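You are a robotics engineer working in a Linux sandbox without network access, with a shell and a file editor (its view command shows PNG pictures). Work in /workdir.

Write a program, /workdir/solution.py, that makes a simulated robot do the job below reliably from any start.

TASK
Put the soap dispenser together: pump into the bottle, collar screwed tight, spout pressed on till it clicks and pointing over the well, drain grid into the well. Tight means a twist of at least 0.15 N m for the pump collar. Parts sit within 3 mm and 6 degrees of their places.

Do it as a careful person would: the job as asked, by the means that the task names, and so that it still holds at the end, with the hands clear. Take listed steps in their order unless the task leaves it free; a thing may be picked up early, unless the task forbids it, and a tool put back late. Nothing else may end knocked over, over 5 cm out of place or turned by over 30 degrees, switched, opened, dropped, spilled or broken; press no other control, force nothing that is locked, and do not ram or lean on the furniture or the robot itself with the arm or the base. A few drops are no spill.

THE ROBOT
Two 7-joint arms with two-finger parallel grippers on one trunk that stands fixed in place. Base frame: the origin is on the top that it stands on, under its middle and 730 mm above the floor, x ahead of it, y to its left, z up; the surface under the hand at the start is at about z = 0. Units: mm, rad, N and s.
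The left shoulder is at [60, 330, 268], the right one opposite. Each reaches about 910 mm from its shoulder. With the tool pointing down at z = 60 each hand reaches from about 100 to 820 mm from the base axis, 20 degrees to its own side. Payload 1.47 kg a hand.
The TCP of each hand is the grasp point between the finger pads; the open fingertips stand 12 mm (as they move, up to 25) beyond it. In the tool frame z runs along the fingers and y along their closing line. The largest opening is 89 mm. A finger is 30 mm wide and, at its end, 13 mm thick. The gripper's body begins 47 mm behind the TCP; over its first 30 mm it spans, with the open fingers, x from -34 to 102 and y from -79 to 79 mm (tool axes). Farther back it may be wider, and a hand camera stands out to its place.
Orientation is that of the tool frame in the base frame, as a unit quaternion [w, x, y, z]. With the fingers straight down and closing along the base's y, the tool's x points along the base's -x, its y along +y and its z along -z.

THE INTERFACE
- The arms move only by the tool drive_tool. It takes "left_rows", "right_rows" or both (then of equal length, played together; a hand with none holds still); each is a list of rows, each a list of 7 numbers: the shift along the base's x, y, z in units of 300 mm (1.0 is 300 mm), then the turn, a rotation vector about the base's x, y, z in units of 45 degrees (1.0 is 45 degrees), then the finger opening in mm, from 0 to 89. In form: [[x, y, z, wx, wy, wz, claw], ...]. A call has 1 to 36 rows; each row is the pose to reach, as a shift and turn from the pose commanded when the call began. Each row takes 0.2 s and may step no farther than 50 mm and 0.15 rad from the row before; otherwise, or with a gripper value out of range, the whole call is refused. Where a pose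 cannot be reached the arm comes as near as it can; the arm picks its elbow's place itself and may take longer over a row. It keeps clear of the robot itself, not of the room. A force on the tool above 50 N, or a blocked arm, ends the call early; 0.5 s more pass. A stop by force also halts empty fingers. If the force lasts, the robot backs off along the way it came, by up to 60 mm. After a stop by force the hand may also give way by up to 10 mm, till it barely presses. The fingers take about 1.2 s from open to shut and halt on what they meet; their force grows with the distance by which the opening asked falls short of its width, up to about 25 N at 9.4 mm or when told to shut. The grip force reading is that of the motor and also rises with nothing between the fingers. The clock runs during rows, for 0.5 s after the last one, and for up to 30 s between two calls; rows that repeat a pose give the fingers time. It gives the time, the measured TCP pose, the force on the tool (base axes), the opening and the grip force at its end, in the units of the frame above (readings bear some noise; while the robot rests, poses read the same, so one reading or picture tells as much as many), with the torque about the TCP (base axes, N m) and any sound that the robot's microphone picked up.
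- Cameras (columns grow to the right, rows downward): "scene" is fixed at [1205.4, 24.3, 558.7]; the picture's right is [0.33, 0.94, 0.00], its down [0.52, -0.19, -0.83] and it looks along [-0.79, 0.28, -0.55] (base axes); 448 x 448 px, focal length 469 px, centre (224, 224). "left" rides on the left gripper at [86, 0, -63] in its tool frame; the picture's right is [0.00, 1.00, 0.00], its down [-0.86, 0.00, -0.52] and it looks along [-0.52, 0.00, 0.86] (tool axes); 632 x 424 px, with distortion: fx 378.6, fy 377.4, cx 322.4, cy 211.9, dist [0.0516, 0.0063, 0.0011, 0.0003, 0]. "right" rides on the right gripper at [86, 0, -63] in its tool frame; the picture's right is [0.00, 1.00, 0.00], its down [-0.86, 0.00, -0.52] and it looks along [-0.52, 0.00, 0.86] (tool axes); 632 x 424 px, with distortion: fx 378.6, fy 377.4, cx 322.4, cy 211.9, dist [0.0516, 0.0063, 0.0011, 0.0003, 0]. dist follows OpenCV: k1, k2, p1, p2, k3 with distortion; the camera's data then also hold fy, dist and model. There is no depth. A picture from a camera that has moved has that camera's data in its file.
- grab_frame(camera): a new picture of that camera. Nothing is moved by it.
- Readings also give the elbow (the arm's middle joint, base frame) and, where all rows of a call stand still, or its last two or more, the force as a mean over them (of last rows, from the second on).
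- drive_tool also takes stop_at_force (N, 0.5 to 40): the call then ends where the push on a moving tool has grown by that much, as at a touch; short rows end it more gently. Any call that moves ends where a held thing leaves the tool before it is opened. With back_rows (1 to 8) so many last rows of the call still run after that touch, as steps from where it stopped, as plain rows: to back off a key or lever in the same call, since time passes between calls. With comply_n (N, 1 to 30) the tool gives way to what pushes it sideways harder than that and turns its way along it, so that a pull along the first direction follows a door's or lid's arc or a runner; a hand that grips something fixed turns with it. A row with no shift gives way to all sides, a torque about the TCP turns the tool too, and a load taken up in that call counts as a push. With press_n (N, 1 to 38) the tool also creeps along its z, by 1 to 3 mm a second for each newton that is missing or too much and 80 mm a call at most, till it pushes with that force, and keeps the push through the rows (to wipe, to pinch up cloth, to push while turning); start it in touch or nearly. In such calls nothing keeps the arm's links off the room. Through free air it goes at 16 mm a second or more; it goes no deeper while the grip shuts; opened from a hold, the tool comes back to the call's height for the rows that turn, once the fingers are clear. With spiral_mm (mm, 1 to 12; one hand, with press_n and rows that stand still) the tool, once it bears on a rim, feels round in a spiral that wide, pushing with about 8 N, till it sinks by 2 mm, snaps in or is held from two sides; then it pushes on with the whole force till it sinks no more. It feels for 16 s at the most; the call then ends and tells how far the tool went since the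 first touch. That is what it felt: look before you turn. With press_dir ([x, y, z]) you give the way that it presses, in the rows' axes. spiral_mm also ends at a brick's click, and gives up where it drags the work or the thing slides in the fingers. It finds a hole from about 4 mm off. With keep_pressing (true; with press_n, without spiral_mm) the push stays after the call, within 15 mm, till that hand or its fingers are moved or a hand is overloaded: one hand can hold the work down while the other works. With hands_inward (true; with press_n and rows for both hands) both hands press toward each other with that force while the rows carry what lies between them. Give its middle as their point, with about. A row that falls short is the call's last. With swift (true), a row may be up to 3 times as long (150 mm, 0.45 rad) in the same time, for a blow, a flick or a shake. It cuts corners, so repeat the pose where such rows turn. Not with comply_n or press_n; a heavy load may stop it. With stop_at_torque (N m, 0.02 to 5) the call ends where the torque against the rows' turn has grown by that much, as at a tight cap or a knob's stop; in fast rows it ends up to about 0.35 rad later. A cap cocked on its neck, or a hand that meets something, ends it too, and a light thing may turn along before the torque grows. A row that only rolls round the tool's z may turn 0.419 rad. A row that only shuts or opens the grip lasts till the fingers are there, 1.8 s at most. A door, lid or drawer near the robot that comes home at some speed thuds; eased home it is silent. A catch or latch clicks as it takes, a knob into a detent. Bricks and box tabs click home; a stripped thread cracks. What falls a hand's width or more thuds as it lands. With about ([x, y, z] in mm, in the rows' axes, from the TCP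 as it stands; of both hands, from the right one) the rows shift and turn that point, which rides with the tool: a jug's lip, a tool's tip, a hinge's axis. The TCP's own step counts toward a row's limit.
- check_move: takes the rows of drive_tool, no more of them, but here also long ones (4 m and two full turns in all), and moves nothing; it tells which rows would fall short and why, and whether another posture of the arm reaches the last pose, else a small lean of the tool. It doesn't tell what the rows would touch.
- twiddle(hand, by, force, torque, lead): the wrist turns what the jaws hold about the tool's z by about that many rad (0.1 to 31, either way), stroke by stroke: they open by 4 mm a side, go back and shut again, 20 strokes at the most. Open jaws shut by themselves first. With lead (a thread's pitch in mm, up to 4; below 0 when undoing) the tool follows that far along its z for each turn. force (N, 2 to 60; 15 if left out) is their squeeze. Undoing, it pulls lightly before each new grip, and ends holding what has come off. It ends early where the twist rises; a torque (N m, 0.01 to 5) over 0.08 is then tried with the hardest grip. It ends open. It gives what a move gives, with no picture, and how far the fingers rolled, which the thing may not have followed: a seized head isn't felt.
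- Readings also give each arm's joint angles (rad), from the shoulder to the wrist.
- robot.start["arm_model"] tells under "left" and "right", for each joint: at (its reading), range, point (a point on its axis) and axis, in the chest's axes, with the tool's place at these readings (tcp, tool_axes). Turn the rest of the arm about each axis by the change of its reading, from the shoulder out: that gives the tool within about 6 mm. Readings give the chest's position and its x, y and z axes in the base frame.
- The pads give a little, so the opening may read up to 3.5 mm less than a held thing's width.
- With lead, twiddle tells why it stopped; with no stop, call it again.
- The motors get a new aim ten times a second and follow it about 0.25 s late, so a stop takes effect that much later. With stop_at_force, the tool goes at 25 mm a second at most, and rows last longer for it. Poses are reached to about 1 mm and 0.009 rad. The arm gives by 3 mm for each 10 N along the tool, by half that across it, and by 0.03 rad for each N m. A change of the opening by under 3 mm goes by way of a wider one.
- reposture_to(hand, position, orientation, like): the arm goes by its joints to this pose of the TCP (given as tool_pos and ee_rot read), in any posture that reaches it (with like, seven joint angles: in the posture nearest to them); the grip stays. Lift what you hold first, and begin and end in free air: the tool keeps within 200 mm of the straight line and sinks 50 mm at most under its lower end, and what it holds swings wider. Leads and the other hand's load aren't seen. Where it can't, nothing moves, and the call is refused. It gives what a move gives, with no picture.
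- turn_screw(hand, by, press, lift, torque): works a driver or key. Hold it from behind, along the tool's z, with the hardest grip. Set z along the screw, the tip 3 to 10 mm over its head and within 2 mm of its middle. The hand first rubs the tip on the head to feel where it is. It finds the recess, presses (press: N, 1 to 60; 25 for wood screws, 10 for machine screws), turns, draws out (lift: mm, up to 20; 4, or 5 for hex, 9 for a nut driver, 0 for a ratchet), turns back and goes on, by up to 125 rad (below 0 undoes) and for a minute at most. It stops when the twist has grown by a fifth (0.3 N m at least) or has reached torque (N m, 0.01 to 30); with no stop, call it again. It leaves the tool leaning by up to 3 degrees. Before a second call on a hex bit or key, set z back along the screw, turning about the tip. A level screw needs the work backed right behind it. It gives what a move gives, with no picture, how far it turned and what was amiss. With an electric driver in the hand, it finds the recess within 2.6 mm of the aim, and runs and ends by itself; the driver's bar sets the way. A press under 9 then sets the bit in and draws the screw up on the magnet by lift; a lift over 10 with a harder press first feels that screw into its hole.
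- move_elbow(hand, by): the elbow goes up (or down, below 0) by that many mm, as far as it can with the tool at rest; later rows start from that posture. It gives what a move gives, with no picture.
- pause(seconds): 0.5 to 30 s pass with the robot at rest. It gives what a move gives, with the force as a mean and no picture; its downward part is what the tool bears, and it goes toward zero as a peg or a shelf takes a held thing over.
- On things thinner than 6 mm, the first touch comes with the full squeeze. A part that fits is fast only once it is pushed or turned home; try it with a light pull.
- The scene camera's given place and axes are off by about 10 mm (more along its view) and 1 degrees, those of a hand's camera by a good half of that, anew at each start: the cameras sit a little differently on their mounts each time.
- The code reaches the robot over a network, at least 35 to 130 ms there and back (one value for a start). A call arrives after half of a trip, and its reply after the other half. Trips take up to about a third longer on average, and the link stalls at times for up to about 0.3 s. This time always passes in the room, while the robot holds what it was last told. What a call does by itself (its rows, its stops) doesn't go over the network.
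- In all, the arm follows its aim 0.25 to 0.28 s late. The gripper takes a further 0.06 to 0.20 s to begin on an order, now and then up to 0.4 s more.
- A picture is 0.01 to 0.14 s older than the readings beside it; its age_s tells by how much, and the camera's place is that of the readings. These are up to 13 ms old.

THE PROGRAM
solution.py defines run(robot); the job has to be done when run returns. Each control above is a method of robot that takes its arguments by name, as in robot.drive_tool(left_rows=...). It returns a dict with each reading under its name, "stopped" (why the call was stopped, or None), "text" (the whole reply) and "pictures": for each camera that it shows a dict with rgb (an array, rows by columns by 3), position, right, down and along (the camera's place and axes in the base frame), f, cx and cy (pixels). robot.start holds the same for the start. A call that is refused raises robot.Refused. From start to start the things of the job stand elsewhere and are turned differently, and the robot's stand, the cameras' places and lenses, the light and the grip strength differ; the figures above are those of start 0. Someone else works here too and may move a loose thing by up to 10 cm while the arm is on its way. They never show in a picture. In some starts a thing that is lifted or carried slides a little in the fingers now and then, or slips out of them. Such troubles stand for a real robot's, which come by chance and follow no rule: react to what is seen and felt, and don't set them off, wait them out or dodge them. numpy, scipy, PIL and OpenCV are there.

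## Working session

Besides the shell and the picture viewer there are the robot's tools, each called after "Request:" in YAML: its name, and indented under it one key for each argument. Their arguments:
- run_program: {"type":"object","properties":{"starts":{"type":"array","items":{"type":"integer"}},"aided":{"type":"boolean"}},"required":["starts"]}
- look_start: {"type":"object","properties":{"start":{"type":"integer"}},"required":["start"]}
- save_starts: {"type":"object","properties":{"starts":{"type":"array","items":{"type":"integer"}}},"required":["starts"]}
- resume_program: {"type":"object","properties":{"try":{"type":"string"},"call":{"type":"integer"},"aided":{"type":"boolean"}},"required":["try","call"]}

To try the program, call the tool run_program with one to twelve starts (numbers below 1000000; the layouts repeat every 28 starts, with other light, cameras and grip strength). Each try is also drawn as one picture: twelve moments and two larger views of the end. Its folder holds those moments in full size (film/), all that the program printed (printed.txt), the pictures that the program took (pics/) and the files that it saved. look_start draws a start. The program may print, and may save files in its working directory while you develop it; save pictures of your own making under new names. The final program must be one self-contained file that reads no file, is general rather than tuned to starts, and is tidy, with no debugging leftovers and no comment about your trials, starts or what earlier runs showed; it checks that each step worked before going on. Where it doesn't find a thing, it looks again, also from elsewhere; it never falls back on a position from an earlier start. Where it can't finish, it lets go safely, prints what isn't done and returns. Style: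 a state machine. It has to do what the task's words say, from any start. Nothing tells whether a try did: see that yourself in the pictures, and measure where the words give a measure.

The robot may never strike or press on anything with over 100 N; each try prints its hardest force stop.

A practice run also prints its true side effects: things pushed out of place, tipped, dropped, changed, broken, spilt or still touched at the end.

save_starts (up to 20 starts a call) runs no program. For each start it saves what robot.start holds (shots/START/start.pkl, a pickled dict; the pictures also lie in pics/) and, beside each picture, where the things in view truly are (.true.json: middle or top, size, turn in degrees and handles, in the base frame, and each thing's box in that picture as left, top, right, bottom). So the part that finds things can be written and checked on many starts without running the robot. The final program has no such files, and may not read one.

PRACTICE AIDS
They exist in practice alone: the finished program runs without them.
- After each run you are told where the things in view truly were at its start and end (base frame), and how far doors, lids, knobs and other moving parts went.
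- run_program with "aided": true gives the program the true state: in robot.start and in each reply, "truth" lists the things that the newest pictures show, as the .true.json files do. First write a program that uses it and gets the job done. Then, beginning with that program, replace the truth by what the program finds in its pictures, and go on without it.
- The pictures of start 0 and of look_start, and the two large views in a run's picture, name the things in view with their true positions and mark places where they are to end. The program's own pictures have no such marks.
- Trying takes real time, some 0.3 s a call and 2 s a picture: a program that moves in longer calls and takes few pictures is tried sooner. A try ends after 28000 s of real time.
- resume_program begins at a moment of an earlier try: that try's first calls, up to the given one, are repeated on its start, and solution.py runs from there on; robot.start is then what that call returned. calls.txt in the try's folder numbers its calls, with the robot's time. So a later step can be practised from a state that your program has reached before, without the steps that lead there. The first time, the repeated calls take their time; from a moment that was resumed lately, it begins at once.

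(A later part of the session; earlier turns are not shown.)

```bash
cd /workdir; sed -n '/== survey/,$p' runs/014_start0/log.txt | sed 's/ J \[[^]]*\]//' | cut -c1-200
```

```text
== survey pump real 50
  #18 drive19 t36 [668.  359.9 304.5] h-0.0 l22.1 F [0.23, 0.08, 0.43] Tz -0.02 gap 88.8 0.1  ["left joints allow a turn about the tool's z of: [2.967, -3.665]"]
  #19 look v07_pump_survey
  #20 drive12 t41 [666.9 102.  301. ] h0.1 l22.0 F [0.05, -0.38, 0.27] Tz -0.03 gap 88.8 0.0  ["left joints allow a turn about the tool's z of: [3.665, -3.142]"]
  #21 look v08_pump_survey
    found soap dispenser [608.83 323.15   0.  ] yaw 79.2 tilt 0.0
    found pump holder [631.42 139.57   0.  ] yaw 9.4 tilt 0.0
    found drain grid [739.15 443.88   0.  ] yaw 86.5 tilt 0.0
    found pump spout [718.94 241.14   0.  ] yaw 70.7 tilt 0.0
    found pump collar [737.46  68.98   0.  ] yaw -4.8 tilt 0.0
    found soap pump [631.42 139.57   6.  ] yaw 9.4 tilt 0.0
== pick pump real 68
  #22 drive8 t50 [627.3 140.2 194.9] h-20.0 l8.0 F [-0.16, 0.1, -0.24] Tz 0.04 gap 35.8 0.1  ["left joints allow a turn about the tool's z of: [3.142, -3.665]"]
  #23 look v09_pump_pick
    refresh soap pump True credit 0.89 [631.84 139.69   6.  ] yaw 9.4 tilt 0.0  TRUE [632. 140.] z[6.0, 139.0] yaw 99.0 tilt 0
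  #24 drive8 t53 [629.8 140.8 171. ] h-19.9 l8.1 F [0.24, 0.15, -0.05] Tz 0.02 gap 35.8 0.0  ["left joints allow a turn about the tool's z of: [3.142, -3.665]"]
  #25 look v10_pump_pick
    refresh soap pump True credit 0.93 [631.43 139.8    6.  ] yaw 9.4 tilt 0.0  TRUE [632. 140.] z[6.0, 139.0] yaw 99.0 tilt 0
  #26 drive7 t55 [628.5 140.9 141.3] h-19.8 l8.0 F [1.2, 0.5, -0.6] Tz -0.03 gap 35.8 0.0  ["left joints allow a turn about the tool's z of: [3.665, -3.665]"]
  #27 drive2 t56 [630.3 140.5 132.9] h-20.3 l8.0 F [-0.1, -0.8, 0.0] Tz 0.0 gap 35.8 0.0  ["left joints allow a turn about the tool's z of: [3.491, -3.665]"]
  #28 drive2 t57 [630.  140.3 127.8] h-20.0 l8.1 F [0.6, 0.9, 0.4] Tz 0.02 gap 35.8 0.1  ["left joints allow a turn about the tool's z of: [3.665, -3.665]"]
  #29 drive3 t58 [627.9 140.7 126.8] h-20.1 l8.0 F [-0.17, 0.16, 0.04] Tz 0.01 gap 35.8 0.0  ["left joints allow a turn about the tool's z of: [3.665, -3.665]"]
  #30 drive3 t59 [630.3 140.  126.6] h-20.1 l8.1 F [-0.04, -0.21, 0.05] Tz 0.01 gap 35.8 0.1  ["left joints allow a turn about the tool's z of: [3.665, -3.665]"]
  #31 drive3 t60 [628.8 140.6 127.9] h-20.1 l8.1 F [-0.17, 0.06, 0.14] Tz 0.0 gap 35.8 0.0  ["left joints allow a turn about the tool's z of: [3.665, -3.665]"]
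  #32 drive3 t62 [628.8 140.5 127.8] h-19.6 l8.1 F [0.04, 0.07, 0.01] Tz 0.01 gap 13.9 24.8  ["left joints allow a turn about the tool's z of: [3.665, -3.665]"]
  #33 drive20 t67 [627.9 142.3 289.4] h-19.6 l8.1 F [-0.16, 0.23, -0.37] Tz -0.02 gap 13.9 25.6  ["left joints allow a turn about the tool's z of: [3.142, -3.491]"]
== carry pump real 97
  #34 drive8 t69 [594.3 267.7 238.5] h-9.9 l7.9 F [-0.05, 0.22, 0.01] Tz 0.01 gap 13.9 25.4  ["left joints allow a turn about the tool's z of: [2.967, -3.142]"]
  #35 drive3 t70 [594.4 267.7 234.5] h-9.9 l7.9 F [-0.01, 0.22, -0.19] Tz 0.04 gap 13.9 24.8  ["left joints allow a turn about the tool's z of: [2.967, -3.142]"]
  #36 look v11_pump_carry
    grip None [-13.32  -0.26 120.38] axis [  7.97   0.04 -56.74] credit 0.71 world [597.83 267.35 113.43] yaw 19.2 tilt 0.1  TRUE [597. 267.] z[113.0, 246.0] yaw 109.0 tilt 0
    refresh soap dispenser True credit 0.97 [609.01 322.75   0.  ] yaw 79.2 tilt 0.0  TRUE [609. 323.] z[0.0, 105.0] yaw 79.0 tilt 0
  #37 drive3 t72 [595.  266.2 236.6] h-9.9 l7.9 F [-0.12, 0.05, -0.42] Tz -0.02 gap 13.9 24.4  ["left joints allow a turn about the tool's z of: [2.967, -3.142]"]
  #38 drive3 t73 [594.4 264.5 237.4] h-10.0 l7.9 F [-0.26, 0.16, -0.15] Tz 0.04 gap 13.9 24.8  ["left joints allow a turn about the tool's z of: [2.967, -3.142]"]
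  #39 drive3 t74 [594.  267.1 236.3] h-9.6 l8.4 F [0.24, 0.3, -0.52] Tz -0.02 gap 13.9 24.0  ["left joints allow a turn about the tool's z of: [2.967, -3.142]"]
  #40 drive3 t75 [595.1 266.4 235.9] h-10.0 l7.9 F [-0.09, 0.25, -0.42] Tz -0.02 gap 13.9 25.4  ["left joints allow a turn about the tool's z of: [2.967, -3.142]"]
  #41 look v12_pump_carry
    grip None [-13.12  -0.31 120.5 ] axis [  7.48   0.05 -56.81] credit 0.69 world [598.75 266.08 114.74] yaw 19.1 tilt 0.4  TRUE [598. 266.] z[114.0, 247.0] yaw 109.0 tilt 0
    refresh soap dispenser True credit 0.96 [608.69 322.68   0.  ] yaw 79.2 tilt 0.0  TRUE [609. 323.] z[0.0, 105.0] yaw 79.0 tilt 0
  #42 drive3 t77 [595.5 266.1 236.1] h-9.9 l7.3 F [0.16, -0.07, -0.18] Tz -0.03 gap 13.9 24.5  ["left joints allow a turn about the tool's z of: [2.967, -3.142]"]
  #43 drive3 t78 [594.4 266.3 236.1] h-10.0 l7.5 F [-0.05, -0.23, -0.14] Tz 0.03 gap 13.9 24.8  ["left joints allow a turn about the tool's z of: [2.967, -3.142]"]
  #44 drive3 t79 [596.3 265.5 236.8] h-10.0 l7.5 F [0.05, 0.04, -0.14] Tz 0.01 gap 13.9 25.1  ["left joints allow a turn about the tool's z of: [2.967, -3.142]"]
  #45 drive3 t80 [594.5 265.9 236.7] h-9.5 l7.5 F [0.12, 0.26, -0.21] Tz 0.0 gap 13.9 24.8  ["left joints allow a turn about the tool's z of: [2.967, -3.142]"]
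== insert pump real 116
  #46 drive35 t88 [596.1 265.3 168. ] h-9.9 l7.8 F [0.1, 0.8, 0.0] Tz -0.01 gap 13.9 24.4  ["left joints allow a turn about the tool's z of: [2.967, -3.665]"]
  #47 drive11 t91 [594.6 266.3 147.5] h-9.9 l7.4 F [1.2, 0.4, -0.6] Tz -0.01 gap 13.9 24.5  ["left joints allow a turn about the tool's z of: [2.967, -3.316]"]
  #48 drive5 t92 [595.2 265.8 138.9] h-9.9 l7.2 F [0.6, 0.5, -0.9] Tz 0.02 gap 13.9 24.9  ["left joints allow a turn about the tool's z of: [3.142, -3.84]"]
  #49 drive6 t94 [596.1 266.4 136.7] h-9.9 l7.5 F [-0.4, 0.3, 0.7] Tz 0.04 gap 13.9 25.5 stopped in row 6 (left hand): the force on the tool changed by as much ["left joints allow a turn about the too
== release pump real 131
  #50 drive3 t96 [595.  266.8 136.8] h-9.9 l7.5 F [0.02, 0.16, 0.01] Tz -0.01 gap 25.5 0.0  ["left joints allow a turn about the tool's z of: [3.142, -3.316]"]
  #51 drive9 t98 [594.8 267.7 186.8] h-9.9 l7.5 F [-0.12, 0.22, 0.23] Tz 0.0 gap 25.5 0.0  ["left joints allow a turn about the tool's z of: [2.967, -3.142]"]
== inspect pump real 135
  #52 drive3 t100 [594.8 267.7 186.6] h-9.9 l7.5 F [-0.09, 0.02, 0.04] Tz 0.0 gap 88.7 0.0  ["left joints allow a turn about the tool's z of: [2.967, -3.142]"]
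  #53 look v13_pump_inspect
    refresh soap dispenser True credit 0.99 [608.39 322.86   0.  ] yaw 79.1 tilt 0.0  TRUE [609. 323.] z[0.0, 105.0] yaw 79.0 tilt 0
    fitted soap pump 0.9361702127659575 [-57.46  -0.37  15.97] yaw -60.0 tilt 0.1 world [597.85 266.37  15.97]  TRUE [598. 266.] z[15.0, 148.0] yaw 109.0 tilt 0
== advance pump real 137
== pick collar real 137
  #54 drive12 t106 [733.7  70.7 193. ] h-9.9 l8.2 F [0.31, -0.36, 0.34] Tz 0.01 gap 58.2 0.0  ["left joints allow a turn about the tool's z of: [3.491, -2.967]"]
  #55 drive20 t110 [734.8  70.3 103.5] h-9.9 l8.2 F [-0.08, 0.1, -0.46] Tz -0.01 gap 58.2 0.0  ["left joints allow a turn about the tool's z of: [3.491, -3.142]"]
  #56 look v14_collar_pick
    refresh pump collar True credit 0.99 [737.15  69.05   0.  ] yaw -4.8 tilt 0.0  TRUE [737.  69.] z[0.0, 17.0] yaw 110.0 tilt 0
  #57 drive13 t113 [733.6  69.1  53.5] h-9.9 l8.2 F [0.07, -0.16, 0.18] Tz -0.01 gap 58.2 0.0  ["left joints allow a turn about the tool's z of: [3.491, -3.142]"]
  #58 look v15_collar_pick
    refresh pump collar True credit 0.95 [736.86  69.23   0.  ] yaw -4.8 tilt 0.0  TRUE [737.  69.] z[0.0, 17.0] yaw 110.0 tilt 0
  #59 drive4 t115 [735.   70.   35.7] h-9.9 l8.2 F [-0.1, 0.1, 0.3] Tz 0.03 gap 58.2 0.0  ["left joints allow a turn about the tool's z of: [3.491, -3.142]"]
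  #60 drive2 t116 [735.   68.5  29.9] h-9.9 l7.7 F [-0.3, 0.4, 0.2] Tz 0.02 gap 58.2 0.1  ["left joints allow a turn about the tool's z of: [3.491, -3.142]"]
  #61 drive1 t117 [734.2  70.3  28. ] h-10.4 l8.2 F [0.4, 0.3, 0.3] Tz 0.02 gap 58.2 0.2  ["left joints allow a turn about the tool's z of: [3.491, -3.142]"]
  #62 drive3 t118 [734.8  69.8  28.8] h-9.9 l7.8 F [-0.28, -0.1, -0.02] Tz 0.01 gap 58.2 0.1  ["left joints allow a turn about the tool's z of: [3.491, -3.142]"]
  #63 drive3 t119 [734.1  69.2  28.9] h-9.9 l8.2 F [-0.13, 0.14, 0.24] Tz -0.01 gap 58.2 0.1  ["left joints allow a turn about the tool's z of: [3.491, -3.142]"]
  #64 drive3 t120 [734.4  70.4  27.9] h-9.9 l8.2 F [-0.27, -0.14, 0.18] Tz 0.06 gap 58.2 0.1  ["left joints allow a turn about the tool's z of: [3.491, -3.142]"]
  #65 drive3 t122 [735.   70.1  28.3] h-10.3 l7.9 F [-0.17, -0.15, 0.39] Tz 0.01 gap 36.2 24.6  ["left joints allow a turn about the tool's z of: [3.491, -3.142]"]
  #66 drive11 t125 [733.3  69.2 100.7] h-10.2 l7.8 F [-0.02, 0.39, -0.11] Tz 0.05 gap 36.2 24.5  ["left joints allow a turn about the tool's z of: [3.491, -3.142]"]
== carry collar real 160
  #67 drive14 t128 [594.5 263.9 192.1] h28.6 l8.0 F [-0.72, 0.21, 0.33] Tz 0.01 gap 34.6 24.5  ["left joints allow a turn about the tool's z of: [3.665, -2.443]"]
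  #68 drive4 t130 [594.7 263.7 186.4] h28.6 l8.0 F [0.33, 0.0, 0.1] Tz -0.01 gap 34.6 25.0  ["left joints allow a turn about the tool's z of: [3.84, -2.443]"]
  #69 look v16_collar_carry
    grip None [-1.08 -0.06 27.29] axis [  8.    -0.01 -56.74] credit 0.95 world [597.03 265.09 159.22] yaw 34.1 tilt 0.1  TRUE [596. 265.] z[159.0, 176.0] yaw 162.0 tilt 0
    refresh soap dispenser True credit 0.99 [608.94 322.67   0.  ] yaw 79.1 tilt 0.0  TRUE [609. 323.] z[0.0, 105.0] yaw 79.0 tilt 0
  #70 drive3 t131 [595.  264.8 185.2] h28.6 l8.0 F [0.24, 0.13, 0.0] Tz 0.0 gap 34.6 24.7  ["left joints allow a turn about the tool's z of: [3.84, -2.443]"]
  #71 drive3 t132 [595.2 263.5 184.2] h28.5 l8.3 F [-0.05, -0.33, 0.01] Tz 0.0 gap 34.6 24.6  ["left joints allow a turn about the tool's z of: [3.84, -2.443]"]
  #72 drive3 t134 [595.7 264.7 186.5] h29.0 l8.0 F [0.22, 0.09, 0.16] Tz -0.03 gap 34.6 24.1  ["left joints allow a turn about the tool's z of: [3.84, -2.443]"]
  #73 drive3 t135 [595.5 264.8 184.5] h28.6 l8.0 F [0.29, 0.07, -0.25] Tz 0.0 gap 34.6 24.5  ["left joints allow a turn about the tool's z of: [3.84, -2.443]"]
  #74 look v17_collar_carry
    grip None [-1.08  0.27 27.23] axis [  7.92   0.1  -56.75] credit 0.96 world [597.98 265.9  157.38] yaw 34.1 tilt 0.2  TRUE [598. 266.] z[157.0, 174.0] yaw 162.0 tilt 0
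    refresh soap dispenser True credit 1.00 [608.66 322.57   0.  ] yaw 79.1 tilt 0.0  TRUE [609. 323.] z[0.0, 105.0] yaw 79.0 tilt 0
  #75 drive3 t136 [595.5 264.7 184.5] h28.6 l8.0 F [-0.35, -0.31, -0.45] Tz 0.0 gap 34.6 25.2  ["left joints allow a turn about the tool's z of: [3.84, -2.443]"]
  #76 drive3 t137 [595.5 264.4 185.6] h28.5 l7.9 F [0.05, 0.15, -0.31] Tz 0.04 gap 34.6 25.4  ["left joints allow a turn about the tool's z of: [3.665, -2.443]"]
  #77 drive3 t139 [595.2 264.9 185.7] h28.6 l8.0 F [0.17, -0.04, 0.09] Tz 0.01 gap 34.6 24.6  ["left joints allow a turn about the tool's z of: [3.84, -2.443]"]
  #78 drive3 t140 [595.2 265.  184.3] h28.6 l8.0 F [0.1, -0.08, 0.0] Tz 0.01 gap 34.6 24.8  ["left joints allow a turn about the tool's z of: [3.84, -2.443]"]
== insert collar real 179
  #79 drive18 t144 [595.6 265.6 149. ] h28.8 l7.9 F [-0.2, -0.2, 0.8] Tz 0.01 gap 34.6 25.2  ["left joints allow a turn about the tool's z of: [3.84, -2.967]"]
  #80 drive6 t146 [595.5 262.8 138.2] h28.8 l7.9 F [-0.3, -0.1, 2.2] Tz 0.0 gap 34.6 25.1  ["left joints allow a turn about the tool's z of: [3.84, -2.967]"]
  #81 drive3 t147 [593.4 265.3 130.7] h28.8 l7.6 F [-2.0, -0.1, -1.2] Tz -0.02 gap 34.6 25.2 stopped in row 3 (left hand): the force on the tool changed by as much ["left joints allow a turn about the
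== release collar real 191
  #82 drive3 t149 [594.  264.8 131.7] h28.8 l8.0 F [-0.43, 0.17, -0.38] Tz 0.01 gap 47.9 0.0  ["left joints allow a turn about the tool's z of: [3.84, -3.142]"]
  #83 drive9 t151 [594.7 263.5 181.6] h28.8 l8.0 F [0.14, 0.13, 0.13] Tz 0.01 gap 47.9 0.1  ["left joints allow a turn about the tool's z of: [3.84, -2.443]"]
== inspect collar real 194
  #84 drive3 t153 [594.6 263.5 181.4] h28.4 l8.0 F [-0.08, 0.02, 0.08] Tz 0.02 gap 88.7 0.0  ["left joints allow a turn about the tool's z of: [3.84, -2.443]"]
  #85 look v18_collar_inspect
    refresh soap dispenser True credit 0.66 [607.41 322.72   0.  ] yaw 77.6 tilt 0.0  TRUE [606. 323.] z[0.0, 105.0] yaw 79.0 tilt 0
    fitted pump collar 0.7901234567901234 [-57.61  -0.38 103.36] yaw -44.8 tilt 0.6 world [595.4  266.37 103.36]  TRUE [595. 266.] z[103.0, 120.0] yaw 163.0 tilt 0
== screw collar real 197
  #86 drive9 t156 [595.9 265.3 181.5] h-6.9 l0.4 F [-0.14, -0.33, -0.18] Tz 0.01 gap 53.9 0.0  ["left joints allow a turn about the tool's z of: [3.142, -3.665]"]
  #87 drive8 t158 [594.6 266.6 146. ] h-6.9 l-0.1 F [-0.2, 0.3, -0.2] Tz -0.01 gap 53.9 0.0  ["left joints allow a turn about the tool's z of: [3.142, -3.665]"]
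  #88 drive3 t159 [594.9 266.4 135.1] h-6.9 l0.3 F [-0.2, -1.0, -0.2] Tz 0.02 gap 53.9 0.0  ["left joints allow a turn about the tool's z of: [3.142, -3.665]"]
  #89 drive1 t160 [595.4 265.3 130.9] h-6.9 l-0.1 F [0.6, 0.1, 0.1] Tz 0.0 gap 53.9 0.1  ["left joints allow a turn about the tool's z of: [3.142, -3.665]"]
  #90 drive1 t161 [595.9 266.2 129.4] h-6.9 l-0.1 F [0.6, -1.5, 0.6] Tz -0.01 gap 53.9 0.0  ["left joints allow a turn about the tool's z of: [3.142, -3.665]"]
  #91 drive3 t162 [594.5 266.6 129.1] h-6.9 l-0.1 F [-0.06, 0.3, 0.14] Tz 0.02 gap 53.9 0.0  ["left joints allow a turn about the tool's z of: [3.142, -3.665]"]
  #92 drive3 t163 [594.6 265.8 130.2] h-6.9 l0.1 F [0.29, -0.15, 0.11] Tz -0.01 gap 53.9 0.1  ["left joints allow a turn about the tool's z of: [3.142, -3.665]"]
  #93 drive3 t164 [594.4 266.5 130.2] h-6.4 l0.3 F [0.02, 0.11, -0.17] Tz 0.03 gap 53.9 0.0  ["left joints allow a turn about the tool's z of: [3.142, -3.665]"]
  #94 twidd t231 [595.  266.3 121.4] h-167.0 l0.1 F [0.08, 0.16, -0.22] Tz 0.01 gap 53.2 0.0  ['fingers rolled: 18.5', 'strokes: 7']
  #95 drive25 t236 [594.9 267.1 121.6] h-13.3 l0.2 F [-0.2, -0.5, 0.3] Tz -0.02 gap 53.2 0.0  ["left joints allow a turn about the tool's z of: [3.142, -3.316]"]
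  #96 drive9 t239 [595.8 266.8 176.8] h-13.6 l0.2 F [0.08, 0.02, 0.18] Tz 0.0 gap 53.2 0.1  ["left joints allow a turn about the tool's z of: [3.491, -3.316]"]
  #97 look v19_collar_screw
    refresh soap dispenser True credit 0.84 [605.87 323.11   0.  ] yaw 78.9 tilt 0.0  TRUE [606. 323.] z[0.0, 105.0] yaw 79.0 tilt 0
    fitted pump collar 0.8586956521739131 [-57.9   -0.7   94.62] yaw -44.8 tilt 0.6 world [595.44 266.15  94.62]  TRUE [595. 266.] z[94.0, 111.0] yaw -180.0 tilt 0
  #98 drive4 t240 [595.1 266.9 171.5] h-7.0 l0.2 F [-0.08, 0.08, 0.2] Tz 0.0 gap 53.2 0.1  ["left joints allow a turn about the tool's z of: [3.142, -3.142]"]
  #99 drive8 t242 [594.8 265.7 137.4] h-6.9 l-0.3 F [-1.2, -0.4, -0.2] Tz -0.01 gap 53.2 0.0  ["left joints allow a turn about the tool's z of: [3.665, -3.142]"]
  #100 drive3 t244 [594.  267.1 125.8] h-6.4 l0.1 F [0.2, 1.1, -0.1] Tz -0.05 gap 53.2 0.1  ["left joints allow a turn about the tool's z of: [3.665, -3.665]"]
  #101 drive1 t244 [595.  266.5 121.5] h-7.0 l0.1 F [0.2, 0.3, 0.4] Tz -0.02 gap 53.2 0.0  ["left joints allow a turn about the tool's z of: [3.665, -3.665]"]
  #102 twidd t259 [594.8 266.5 121.7] h16.1 l0.1 F [0.07, 0.24, 0.06] Tz 0.0 gap 53.2 0.1 the twist at the wrist rose to the torque asked for ['fingers rolled: 0.524', 'strokes: 2']
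  #103 drive25 t264 [594.9 266.5 122. ] h-6.3 l0.2 F [-0.1, -0.2, 0.3] Tz -0.05 gap 53.2 0.1  ["left joints allow a turn about the tool's z of: [3.665, -3.665]"]
  #104 drive3 t266 [594.8 266.4 121.3] h-6.3 l0.1 F [-0.35, 0.26, 0.61] Tz -0.01 gap 35.5 24.5  ["left joints allow a turn about the tool's z of: [3.665, -3.665]"]
  #105 drive2 t267 [594.9 266.4 121.3] h-7.5 l-0.0 F [-2.2, 1.0, 0.5] Tz 0.2 gap 35.5 24.6  ["left joints allow a turn about the tool's z of: [3.665, -3.665]"]
  #106 drive2 t268 [595.1 266.3 121.3] h-8.7 l-0.0 F [-0.5, 0.8, -0.8] Tz 0.08 gap 35.4 25.0  ["left joints allow a turn about the tool's z of: [3.665, -3.665]"]
  #107 drive2 t269 [595.3 266.3 121.3] h-10.3 l-0.1 F [-1.9, 0.2, 1.6] Tz 0.06 gap 35.4 24.9  ["left joints allow a turn about the tool's z of: [3.142, -3.665]"]
  #108 drive2 t270 [595.5 266.  121.1] h-11.8 l-0.1 F [-0.4, 0.9, 1.2] Tz 0.19 gap 35.4 24.7  ["left joints allow a turn about the tool's z of: [3.142, -3.316]"]
  #109 drive2 t271 [595.7 265.9 121.1] h-13.0 l-0.0 F [0.2, -0.5, 3.1] Tz 0.22 gap 34.9 24.5  ["left joints allow a turn about the tool's z of: [3.491, -3.316]"]
  #110 drive2 t272 [595.8 265.9 121.1] h-14.5 l-0.0 F [-0.9, 2.0, 4.4] Tz 0.41 gap 34.9 24.8  ["left joints allow a turn about the tool's z of: [3.491, -3.84]"]
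  #111 drive2 t273 [595.9 265.9 121. ] h-16.0 l0.0 F [-2.3, -0.5, 6.3] Tz 0.31 gap 34.9 24.6  ["left joints allow a turn about the tool's z of: [3.491, -3.84]"]
  #112 drive2 t274 [595.9 265.8 121. ] h-17.2 l0.2 F [-0.8, -0.3, 5.1] Tz 0.45 gap 34.9 24.2  ["left joints allow a turn about the tool's z of: [3.491, -3.84]"]
  #113 drive3 t276 [595.1 266.3 119.1] h-17.9 l0.2 F [0.2, -0.24, 0.66] Tz 0.03 gap 54.2 0.0  ["left joints allow a turn about the tool's z of: [3.491, -3.84]"]
  #114 drive9 t278 [595.6 265.9 174. ] h-17.9 l0.2 F [0.12, -0.08, 0.27] Tz -0.02 gap 54.2 0.1  ["left joints allow a turn about the tool's z of: [2.967, -3.316]"]
  #115 look v20_collar_screw
    refresh soap dispenser True credit 0.82 [606.25 323.33   0.  ] yaw 77.9 tilt 0.0  TRUE [607. 323.] z[0.0, 105.0] yaw 78.0 tilt 0
    fitted pump collar 0.8913043478260869 [-57.94  -0.69  94.45] yaw -44.8 tilt 0.7 world [594.77 266.54  94.45]  TRUE [595. 266.] z[94.0, 111.0] yaw 149.0 tilt 0
== advance collar real 372
== pick spout real 372
  #116 drive15 t282 [718.3 239.8 191.4] h48.7 l-0.2 F [-0.08, -0.14, 0.04] Tz 0.01 gap 47.7 0.0  ["left joints allow a turn about the tool's z of: [4.189, -2.269]"]
  #117 drive20 t287 [718.3 241.  101.8] h48.7 l-0.2 F [0.31, -0.08, 0.21] Tz 0.01 gap 47.7 0.0  ["left joints allow a turn about the tool's z of: [4.363, -2.269]"]
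  #118 look v21_spout_pick
    refresh pump spout True credit 0.75 [718.6  240.79   0.  ] yaw 70.4 tilt 0.0  TRUE [718.67 240.73] z[0.0, 24.0] yaw 71.0 tilt 0
  #119 drive13 t290 [717.8 240.2  52.3] h48.7 l-0.2 F [0.23, 0.17, 0.41] Tz 0.01 gap 47.7 0.0  ["left joints allow a turn about the tool's z of: [4.363, -2.443]"]
  #120 look v22_spout_pick
    refresh pump spout True credit 0.70 [718.18 240.8    0.  ] yaw 70.0 tilt 0.0  TRUE [718.67 240.73] z[0.0, 24.0] yaw 71.0 tilt 0
  #121 drive4 t292 [718.  242.3  35. ] h47.6 l0.2 F [0.4, 0.7, -0.5] Tz 0.02 gap 47.7 0.2  ["left joints allow a turn about the tool's z of: [4.363, -2.443]"]
  #122 drive2 t293 [718.5 240.   27.9] h48.2 l0.0 F [-0.9, 0.2, -0.4] Tz -0.03 gap 47.7 0.1  ["left joints allow a turn about the tool's z of: [4.363, -2.443]"]
  #123 drive3 t294 [717.2 240.1  26.9] h48.2 l0.0 F [-0.14, 0.14, -0.09] Tz 0.03 gap 47.7 0.1  ["left joints allow a turn about the tool's z of: [4.363, -2.443]"]
  #124 drive3 t295 [719.2 241.5  27.6] h47.6 l-0.2 F [0.53, 0.22, -0.21] Tz -0.03 gap 47.7 0.1  ["left joints allow a turn about the tool's z of: [4.363, -2.443]"]
  #125 drive3 t296 [718.6 240.6  27.5] h48.2 l0.0 F [0.15, -0.05, -0.12] Tz 0.05 gap 47.7 0.0  ["left joints allow a turn about the tool's z of: [4.363, -2.443]"]
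  #126 drive3 t298 [718.7 240.6  27.4] h48.2 l0.0 F [0.13, 0.11, 0.22] Tz -0.02 gap 25.7 24.7  ["left joints allow a turn about the tool's z of: [4.363, -2.443]"]
  #127 drive11 t301 [718.4 241.3  98.6] h48.2 l0.0 F [-0.12, 0.23, 0.11] Tz 0.0 gap 25.9 24.3  ["left joints allow a turn about the tool's z of: [4.363, -2.443]"]
== carry spout real 395
  #128 drive11 t304 [593.1 266.5 191.2] h55.7 l-0.0 F [-0.34, 0.08, -0.08] Tz 0.03 gap 25.9 24.7  ["left joints allow a turn about the tool's z of: [4.189, -2.094]"]
  #129 drive4 t305 [593.8 266.1 184.8] h55.7 l-0.0 F [0.29, 0.16, -0.43] Tz 0.04 gap 25.9 25.3  ["left joints allow a turn about the tool's z of: [4.189, -2.094]"]
  #130 look v23_spout_carry
    grip None [ 0.86 -0.38 29.01] axis [ -2.2    0.11 -57.26] credit 0.46 world [594.07 266.95 155.79] yaw 77.9 tilt 2.2  TRUE [594.32 265.99] z[139.0, 182.0] yaw 78.0 tilt 15
    refresh soap dispenser True credit 0.94 [606.87 322.76   0.  ] yaw 78.0 tilt 0.0  TRUE [607. 323.] z[0.0, 105.0] yaw 78.0 tilt 0
  #131 drive3 t307 [595.5 266.4 187.3] h56.0 l-2.1 F [-0.06, 0.21, 0.15] Tz 0.01 gap 25.9 24.7  ["left joints allow a turn about the tool's z of: [4.189, -2.094]"]
  #132 drive3 t308 [595.5 266.4 187.4] h56.0 l-2.1 F [0.26, 0.14, 0.06] Tz 0.0 gap 25.9 24.9  ["left joints allow a turn about the tool's z of: [4.189, -2.094]"]
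  #133 drive3 t309 [594.3 266.  185.9] h55.6 l-2.3 F [0.1, 0.15, -0.05] Tz -0.04 gap 25.9 25.1  ["left joints allow a turn about the tool's z of: [4.189, -2.094]"]
  #134 drive3 t310 [595.9 266.6 187.4] h55.6 l-2.3 F [0.11, 0.21, -0.1] Tz 0.04 gap 25.9 25.0  ["left joints allow a turn about the tool's z of: [4.189, -2.094]"]
  #135 look v24_spout_carry
    grip None [ 0.77 -0.57 30.74] axis [ -2.76   0.02 -57.23] credit 0.47 world [595.23 266.52 156.66] yaw 77.9 tilt 0.5  TRUE [595.32 264.99] z[140.0, 185.0] yaw 78.0 tilt 17
    refresh soap dispenser True credit 0.93 [606.65 322.83   0.  ] yaw 78.0 tilt 0.0  TRUE [607. 323.] z[0.0, 105.0] yaw 78.0 tilt 0
  #136 drive3 t312 [596.7 265.9 188.7] h56.1 l-2.8 F [0.24, 0.0, -0.07] Tz -0.01 gap 25.9 25.0  ["left joints allow a turn about the tool's z of: [4.189, -2.094]"]
  #137 drive3 t313 [595.  266.6 188.5] h55.6 l-2.8 F [0.11, -0.21, -0.28] Tz -0.01 gap 25.9 25.2  ["left joints allow a turn about the tool's z of: [4.189, -2.094]"]
  #138 drive3 t314 [595.1 266.4 189.2] h55.6 l-2.9 F [0.09, -0.11, -0.45] Tz 0.05 gap 25.9 25.1  ["left joints allow a turn about the tool's z of: [4.189, -2.094]"]
  #139 drive3 t316 [595.  266.5 189.2] h55.6 l-2.8 F [0.12, -0.13, -0.24] Tz 0.0 gap 25.9 25.0  ["left joints allow a turn about the tool's z of: [4.189, -2.094]"]
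== insert spout real 414
  #140 drive7 t318 [595.5 266.8 180.1] h56.0 l-2.7 F [0.4, -0.9, 0.8] Tz 0.04 gap 25.9 24.7 stopped in row 7 (left hand): the force on the tool changed by as much ["left joints allow a turn about the 
== press spout real 416
  #141 drive2 t319 [595.5 266.5 180.1] h56.0 l-2.4 F [0.9, 1.3, 1.6] Tz 0.01 gap 25.9 25.6  ["left joints allow a turn about the tool's z of: [4.189, -2.094]"]
  #142 drive2 t320 [595.8 266.4 180. ] h56.0 l-2.5 F [-0.2, 1.0, 3.1] Tz -0.01 gap 25.9 25.2  ["left joints allow a turn about the tool's z of: [4.189, -2.094]"]
  #143 drive2 t321 [596.1 266.3 180. ] h56.0 l-2.5 F [-1.2, 1.4, 5.5] Tz 0.03 gap 25.9 25.2  ["left joints allow a turn about the tool's z of: [4.189, -2.094]"]
  #144 drive2 t322 [596.3 266.2 179.9] h56.0 l-2.3 F [1.9, 2.1, 6.2] Tz 0.02 gap 25.9 24.7  ["left joints allow a turn about the tool's z of: [4.189, -2.094]"]
  #145 drive2 t323 [597.  266.2 179.6] h56.0 l-2.3 F [-1.8, 2.6, 7.6] Tz -0.01 gap 25.9 25.1  ["left joints allow a turn about the tool's z of: [4.189, -2.094]"]
  #146 drive2 t324 [597.7 266.2 179.4] h56.1 l-2.3 F [-0.2, 0.7, 8.7] Tz 0.0 gap 25.9 25.2  ["left joints allow a turn about the tool's z of: [4.189, -2.094]"]
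  #147 drive2 t325 [597.9 266.6 179.2] h56.0 l-2.3 F [0.1, 1.4, 9.8] Tz -0.02 gap 25.9 24.8  ["left joints allow a turn about the tool's z of: [4.189, -2.094]"]
  #148 drive2 t326 [598.5 266.8 178.8] h56.1 l-2.3 F [0.5, 1.1, 9.7] Tz 0.0 gap 25.9 24.6  ["left joints allow a turn about the tool's z of: [4.189, -2.094]"]
  #149 drive2 t327 [598.7 267.1 178.7] h56.0 l-2.2 F [1.3, 2.1, 10.4] Tz -0.02 gap 25.9 25.1  ["left joints allow a turn about the tool's z of: [4.189, -2.094]"]
  #150 drive2 t328 [596.8 268.8 175.4] h56.1 l-2.3 F [-0.7, 2.7, 3.6] Tz 0.01 gap 25.9 24.5  ["left joints allow a turn about the tool's z of: [4.189, -2.094]"]
  #151 drive2 t329 [596.2 268.7 171.5] h56.0 l-2.3 F [-0.4, 3.7, 4.1] Tz -0.01 gap 25.9 24.6  ["left joints allow a turn about the tool's z of: [4.189, -2.094]"]
  #152 drive2 t330 [596.1 268.6 171.1] h56.1 l-2.3 F [0.8, 4.7, 4.6] Tz -0.03 gap 25.9 24.7  ["left joints allow a turn about the tool's z of: [4.189, -2.094]"]
  #153 drive2 t331 [596.6 268.3 170.5] h56.1 l-2.2 F [-2.2, 4.5, 5.4] Tz -0.03 gap 25.9 24.9  ["left joints allow a turn about the tool's z of: [4.189, -2.094]"]
  #154 drive2 t332 [596.2 268.2 170. ] h56.0 l-2.3 F [-3.0, 3.8, 5.4] Tz 0.01 gap 25.9 24.7  ["left joints allow a turn about the tool's z of: [4.189, -2.094]"]
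== release spout real 437
  #155 drive3 t334 [595.9 268.1 170. ] h56.0 l-2.1 F [-0.37, 0.27, 0.03] Tz -0.01 gap 37.7 0.1  ["left joints allow a turn about the tool's z of: [4.189, -2.094]"]
  #156 drive9 t336 [594.7 265.7 215.6] h56.1 l-2.6 F [-0.08, 0.07, -0.21] Tz 0.01 gap 37.7 0.0  ["left joints allow a turn about the tool's z of: [4.189, -2.094]"]
== inspect spout real 440
  #157 drive3 t338 [594.7 265.7 215.4] h56.1 l-2.6 F [-0.08, 0.16, -0.14] Tz -0.01 gap 88.7 0.1  ["left joints allow a turn about the tool's z of: [4.189, -2.094]"]
  #158 look v25_spout_inspect
    refresh soap dispenser True credit 1.00 [606.98 322.66   0.  ] yaw 78.0 tilt 0.0  TRUE [607. 323.] z[0.0, 105.0] yaw 78.0 tilt 0
    fitted pump spout 0.47058823529411764 [-57.38  -0.3  139.48] yaw -0.6 tilt 2.7 world [595.34 266.47 139.48]  TRUE [594.05 265.6 ] z[139.0, 163.0] yaw 72.0 tilt 0
== advance spout real 443
== pick grid real 443
  #159 drive28 t346 [739.4 436.6 205.4] h-93.5 l-19.7 F [0.07, -0.07, 0.11] Tz -0.01 gap 44.6 0.1  ["left joints allow a turn about the tool's z of: [1.571, -4.887]"]
  #160 drive21 t351 [737.4 437.5 115.3] h-93.4 l-19.7 F [0.34, 0.13, -0.31] Tz -0.01 gap 44.6 0.1  ["left joints allow a turn about the tool's z of: [1.745, -5.061]"]
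  #161 look v26_grid_pick
    refresh drain grid True credit 0.87 [738.98 444.47   0.  ] yaw 86.6 tilt 0.0  TRUE [739. 443.] z[0.0, 34.0] yaw 87.0 tilt 0
  #162 drive13 t354 [739.7 437.4  65.9] h-93.5 l-19.7 F [0.07, 0.0, -0.07] Tz 0.01 gap 44.6 0.0  ["left joints allow a turn about the tool's z of: [1.745, -5.061]"]
  #163 look v27_grid_pick
    refresh drain grid True credit 0.63 [738.79 445.27   0.  ] yaw 86.7 tilt 0.0  TRUE [739. 443.] z[0.0, 34.0] yaw 87.0 tilt 0
  #164 drive4 t356 [738.1 439.5  50.1] h-93.5 l-20.2 F [0.0, -0.4, 0.1] Tz -0.02 gap 44.6 0.1  ["left joints allow a turn about the tool's z of: [1.745, -5.061]"]
  #165 drive2 t357 [738.  438.9  41.5] h-93.0 l-20.2 F [0.4, 0.4, 0.2] Tz -0.01 gap 44.6 0.1  ["left joints allow a turn about the tool's z of: [1.745, -5.061]"]
  #166 drive3 t358 [738.5 440.1  41.5] h-93.4 l-19.7 F [0.36, 0.29, -0.08] Tz -0.01 gap 44.6 0.1  ["left joints allow a turn about the tool's z of: [1.745, -5.061]"]
  #167 drive3 t359 [738.5 440.   41.5] h-93.5 l-20.2 F [0.33, -0.01, 0.05] Tz -0.02 gap 44.6 0.1  ["left joints allow a turn about the tool's z of: [1.745, -5.061]"]
  #168 drive3 t361 [738.5 440.   41.5] h-93.5 l-20.2 F [-0.31, -0.02, 0.09] Tz -0.01 gap 21.9 25.0  ["left joints allow a turn about the tool's z of: [1.745, -5.061]"]
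  #169 drive11 t364 [739.5 438.9 113.1] h-93.5 l-20.2 F [0.07, -0.07, 0.34] Tz 0.03 gap 21.9 24.8  ["left joints allow a turn about the tool's z of: [1.745, -5.061]"]
== carry grid real 464
  #170 drive32 t367 [714.5 432.  219.9] h-61.1 l-20.1 F [0.5, 0.2, -0.7] Tz 0.01 gap 21.9 24.9  ['left hand out of reach, approached as far as the arm can: row 10 (row 10: the arm is stretched; short 
!! SETBACK the way was blocked: out of reach
== recover grid real 468
== finish grid real 468
  #171 drive15 t370 [667.7 358.5 302.7] h-0.0 l22.3 F [0.38, 0.02, -0.34] Tz 0.0 gap 88.6 0.1  ["left joints allow a turn about the tool's z of: [2.967, -3.142]", 'heard: thud']
end real 471
```

```bash
cd /workdir; ls; wc -l dev/src/*.py dev/*.py; cat dev/build.sh; cat dev/src/a_geometry.py dev/src/b_models.py
```

```text
__pycache__
dev
pics
runs
shots
solution.py
start0
  129 dev/src/a_geometry.py
   78 dev/src/b_models.py
  276 dev/src/c_vision.py
  142 dev/src/d_arm.py
  147 dev/src/e_plan.py
  283 dev/src/f_job.py
   50 dev/base.py
   61 dev/debug.py
   23 dev/debug_survey.py
   18 dev/m1.py
   11 dev/m1b.py
   15 dev/m2.py
   19 dev/m3.py
   36 dev/m4.py
   27 dev/m5.py
   95 dev/meas.py
   14 dev/mont.py
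   45 dev/off.py
   18 dev/summary.py
    9 dev/t1.py
    6 dev/t10.py
   13 dev/t2.py
    9 dev/t3.py
   15 dev/t4.py
    5 dev/t5.py
   14 dev/t6.py
   16 dev/t7.py
    9 dev/t8.py
   15 dev/t9.py
 1598 total
#!/bin/bash
cd /workdir
cat dev/src/[a-y]_*.py > solution.py
[ "$1" = debug ] && cat dev/debug.py >> solution.py
[ -n "$2" ] && cat $2 >> solution.py
python -m py_compile solution.py && wc -l solution.py
"""Assembles the soap dispenser with the left arm: pump, collar, spout, drain grid.

Every part is a small model of convex solids whose edges are fitted to the pictures of the
hand camera. Units are mm, N and degrees unless a name says otherwise.
"""
import dataclasses
import functools
import itertools

import cv2
import numpy as np
from scipy.spatial import ConvexHull
from scipy.spatial.transform import Rotation

UP = np.array([0.0, 0.0, 1.0])


# ---------------------------------------------------------------------------- geometry

def turn(axis, degrees):
    return Rotation.from_euler(axis, degrees, degrees=True).as_matrix()


def wrap(degrees, period=360.0):
    return (degrees + period / 2) % period - period / 2


class Pose:
    """A rigid placement: origin p and axes R."""

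    def __init__(self, p=(0, 0, 0), R=None):
        self.p = np.array(p, float)
        self.R = np.eye(3) if R is None else np.array(R, float)

    def __matmul__(self, other):
        if isinstance(other, Pose):
            return Pose(self.p + self.R @ other.p, self.R @ other.R)
        return np.asarray(other, float) @ self.R.T + self.p

    def inv(self):
        return Pose(-self.R.T @ self.p, self.R.T)

    def shifted(self, by):
        return Pose(self.p + by, self.R)

    def nudged(self, step):
        """Shifted by step[:3] and turned about its origin by the rotation vector step[3:]."""
        return Pose(self.p + step[:3], cv2.Rodrigues(np.radians(step[3:]))[0] @ self.R)

    def step_to(self, other):
        swing = Rotation.from_matrix(other.R @ self.R.T).as_rotvec(degrees=True)
        return np.r_[other.p - self.p, swing]

    @property
    def yaw(self):
        return np.degrees(np.arctan2(self.R[1, 0], self.R[0, 0]))

    @property
    def tilt(self):
        return np.degrees(np.arccos(np.clip(self.R[2, 2], -1, 1)))


def ring(radius, z, x=0.0, corners=48):
    angle = np.arange(corners) * 2 * np.pi / corners
    return np.c_[x + radius * np.cos(angle), radius * np.sin(angle), np.full(corners, z)]


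def lathe(*profile, x=0.0):
    return np.vstack([ring(radius, z, x) for radius, z in profile])


def box(xs, ys, zs):
    return np.array(list(itertools.product(xs, ys, zs)), float)


def rod(start, end, radius):
    """A round bar whose axis lies in the xz plane."""
    along = np.subtract(end, start) / np.linalg.norm(np.subtract(end, start))
    rim = ring(radius, 0, corners=16) @ np.array([[0, 1, 0], np.cross(along, [0, 1, 0]), along])
    return np.vstack([rim + start, rim + end])


def rounded(x0, x1, half, radii, z, inset=0.0):
    """A rectangle with rounded corners; radii are those at x0 and at x1."""
    back, front = radii
    centres = [(x1 - front, half - front, front), (x0 + back, half - back, back),
               (x0 + back, back - half, back), (x1 - front, front - half, front)]
    arcs = []
    for quarter, (x, y, radius) in enumerate(centres):
        angle = (quarter + np.linspace(0, 1, 6)) * np.pi / 2
        arcs.append(np.c_[x + (radius - inset) * np.cos(angle),
                          y + (radius - inset) * np.sin(angle), np.full(6, z)])
    return np.vstack(arcs)


class Shape:
    """Convex solids, closed creases on them, and the colour of the thing."""

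    def __init__(self, solids, creases=(), colour=None, period=360.0, outlined=None):
        self.solids = list(solids)
        self.creases = list(creases)
        self.colour = colour
        self.period = period
        self.outlined = self.solids if outlined is None else list(outlined)
        self.planes = [np.unique(ConvexHull(s).equations.round(5), axis=0) for s in self.solids]
        self.corners = np.vstack(self.solids)
        self.middle = (self.corners.min(0) + self.corners.max(0)) / 2

    def hides(self, points, eye, skin=0.4):
        """Which of the points are hidden from the eye, all in the shape's frame."""
        hidden = np.zeros(len(points), bool)
        for planes in self.planes:
            height = planes[:, :3] @ eye + planes[:, 3] + skin
            rate = (points - eye) @ planes[:, :3].T
            crossing = -height / np.where(np.abs(rate) < 1e-9, 1e-9, rate)
            enter = np.where(rate < 0, crossing, 0).max(1)
            leave = np.where(rate >= 0, crossing, 1).min(1)
            hidden |= enter < np.minimum(leave, 1)
        return hidden

    def cloud(self):
        """Points spread over its surface."""
        spans = [np.linspace(low, high, int((high - low) / 7) + 2)
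                 for low, high in zip(self.corners.min(0), self.corners.max(0))]
        points = box(*spans)
        height = np.min([(points @ p[:, :3].T + p[:, 3]).max(1) for p in self.planes], axis=0)
        return np.vstack([points[(height > -6) & (height < 1)], self.corners[::3]])


# ---------------------------------------------------------------------------- the things

NECK_X, NECK_TOP = -58.0, 105.0
WELL_X, WELL_FLOOR, WELL_RIM = 38.2, 8.0, 38.0
FLANGE, PUMP_LENGTH = 90.0, 133.0
HOLDER_TOP = 96.0
PITCH = 3.0


def dispenser_shape():
    """Origin under the middle of its plate, x from the bottle to the well."""
    plate = np.vstack([rounded(-103, 103, 45, (22, 11.7), z, inset)
                       for z, inset in ((1.5, 0), (6.5, 0), (8, 1.5))])
    well = np.vstack([rounded(-21, 97.5, 40.2, (8.3, 8.3), z, inset)
                      for z, inset in ((8, 0), (WELL_RIM - 2, 0), (WELL_RIM - 0.6, 0.6), (WELL_RIM, 2))])
    bottle = lathe((38.6, 8), (38.6, 78), (37.4, 80.5), (13, 92), x=NECK_X)
    neck = lathe((13, 90), (13, NECK_TOP - 0.5), x=NECK_X)
    x, y = (well[:, :2] - (WELL_X, 0)).T
    walls = [np.vstack([well[side], box(np.add(xs, WELL_X), ys, (WELL_FLOOR, WELL_RIM))])
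             for side, xs, ys in ((x > 54, (54,), (-35, 35)), (x < -54, (-54,), (-35, 35)),
                                  (y > 35, (-54, 54), (35,)), (y < -35, (-54, 54), (-35,)))]
    return Shape([plate, bottle, neck, *walls], [ring(9.45, NECK_TOP, NECK_X)], "teal",
                 outlined=[plate, well, bottle, neck])


def pump_shape():
    """Origin at the foot of its tube."""
    solids = [lathe((3, 0), (3, 56)), lathe((3, 54), (8, 60), (8, FLANGE)),
              lathe((13, FLANGE), (13, FLANGE + 2)), lathe((7, FLANGE + 2), (7, 110)),
              lathe((5.5, 110), (5.5, 122)), lathe((4, 122), (4, 132), (3, PUMP_LENGTH))]
    return Shape(solids, colour="pale", period=0)


def collar_shape():
    """Origin in the middle of its open side."""
    body = lathe((18, 0.5), (18, 13), (16.5, 17))
    return Shape([body], [ring(7.45, 17)], "black", period=0)


def spout_shape():
    """Origin under its head, x along the nozzle."""
    head = lathe((13, 0), (13, 22), (11.5, 24))
    solids = [head, rod((11, 0, 18), (47, 0, 18), 3.5), rod((47, 0, 18), (56.5, 0, 12.5), 3.5)]
    return Shape(solids, [ring(11.5, 24)], "metal")


def grid_shape():
    """Origin under its middle, x along its length."""
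    frame = box((-51, 51), (-32, 32), (0, 10.3))
    tab = box((-2.5, 2.5), (-11, 11), (10, 34))
    slots = [np.array([[x + 2.7, -25.5, 10.3], [x + 9.3, -25.5, 10.3],
                       [x + 9.3, 25.5, 10.3], [x + 2.7, 25.5, 10.3]]) for x in np.arange(-48, 48, 12)]
    return Shape([frame, tab], slots, "pale", period=180, outlined=[frame])


DISPENSER = dispenser_shape()
HOLDER = Shape([box((-30, 30), (-30, 30), (0, HOLDER_TOP))],
               [rounded(-30, 30, 30, (0.1, 0.1), HOLDER_TOP)], "wood", period=90)
PUMP, COLLAR, SPOUT, GRID = pump_shape(), collar_shape(), spout_shape(), grid_shape()


# ---------------------------------------------------------------------------- the hand

def fingertip(gap):
    """How far the fingertips stand beyond the TCP at this opening."""
    return np.sqrt(55 ** 2 - (gap / 2 - 9) ** 2) - 30


def finger_boxes(gap):
    tip = fingertip(gap)
    boxes = []
    for side in (-1, 1):
        inner = side * gap / 2
        boxes += [((-15, 15), (inner, inner + side * 6.5), (tip - 45, tip - 0.5)),
                  ((-14, 14), (inner, inner + side * 13), (tip - 60, tip - 16))]
    return boxes
```

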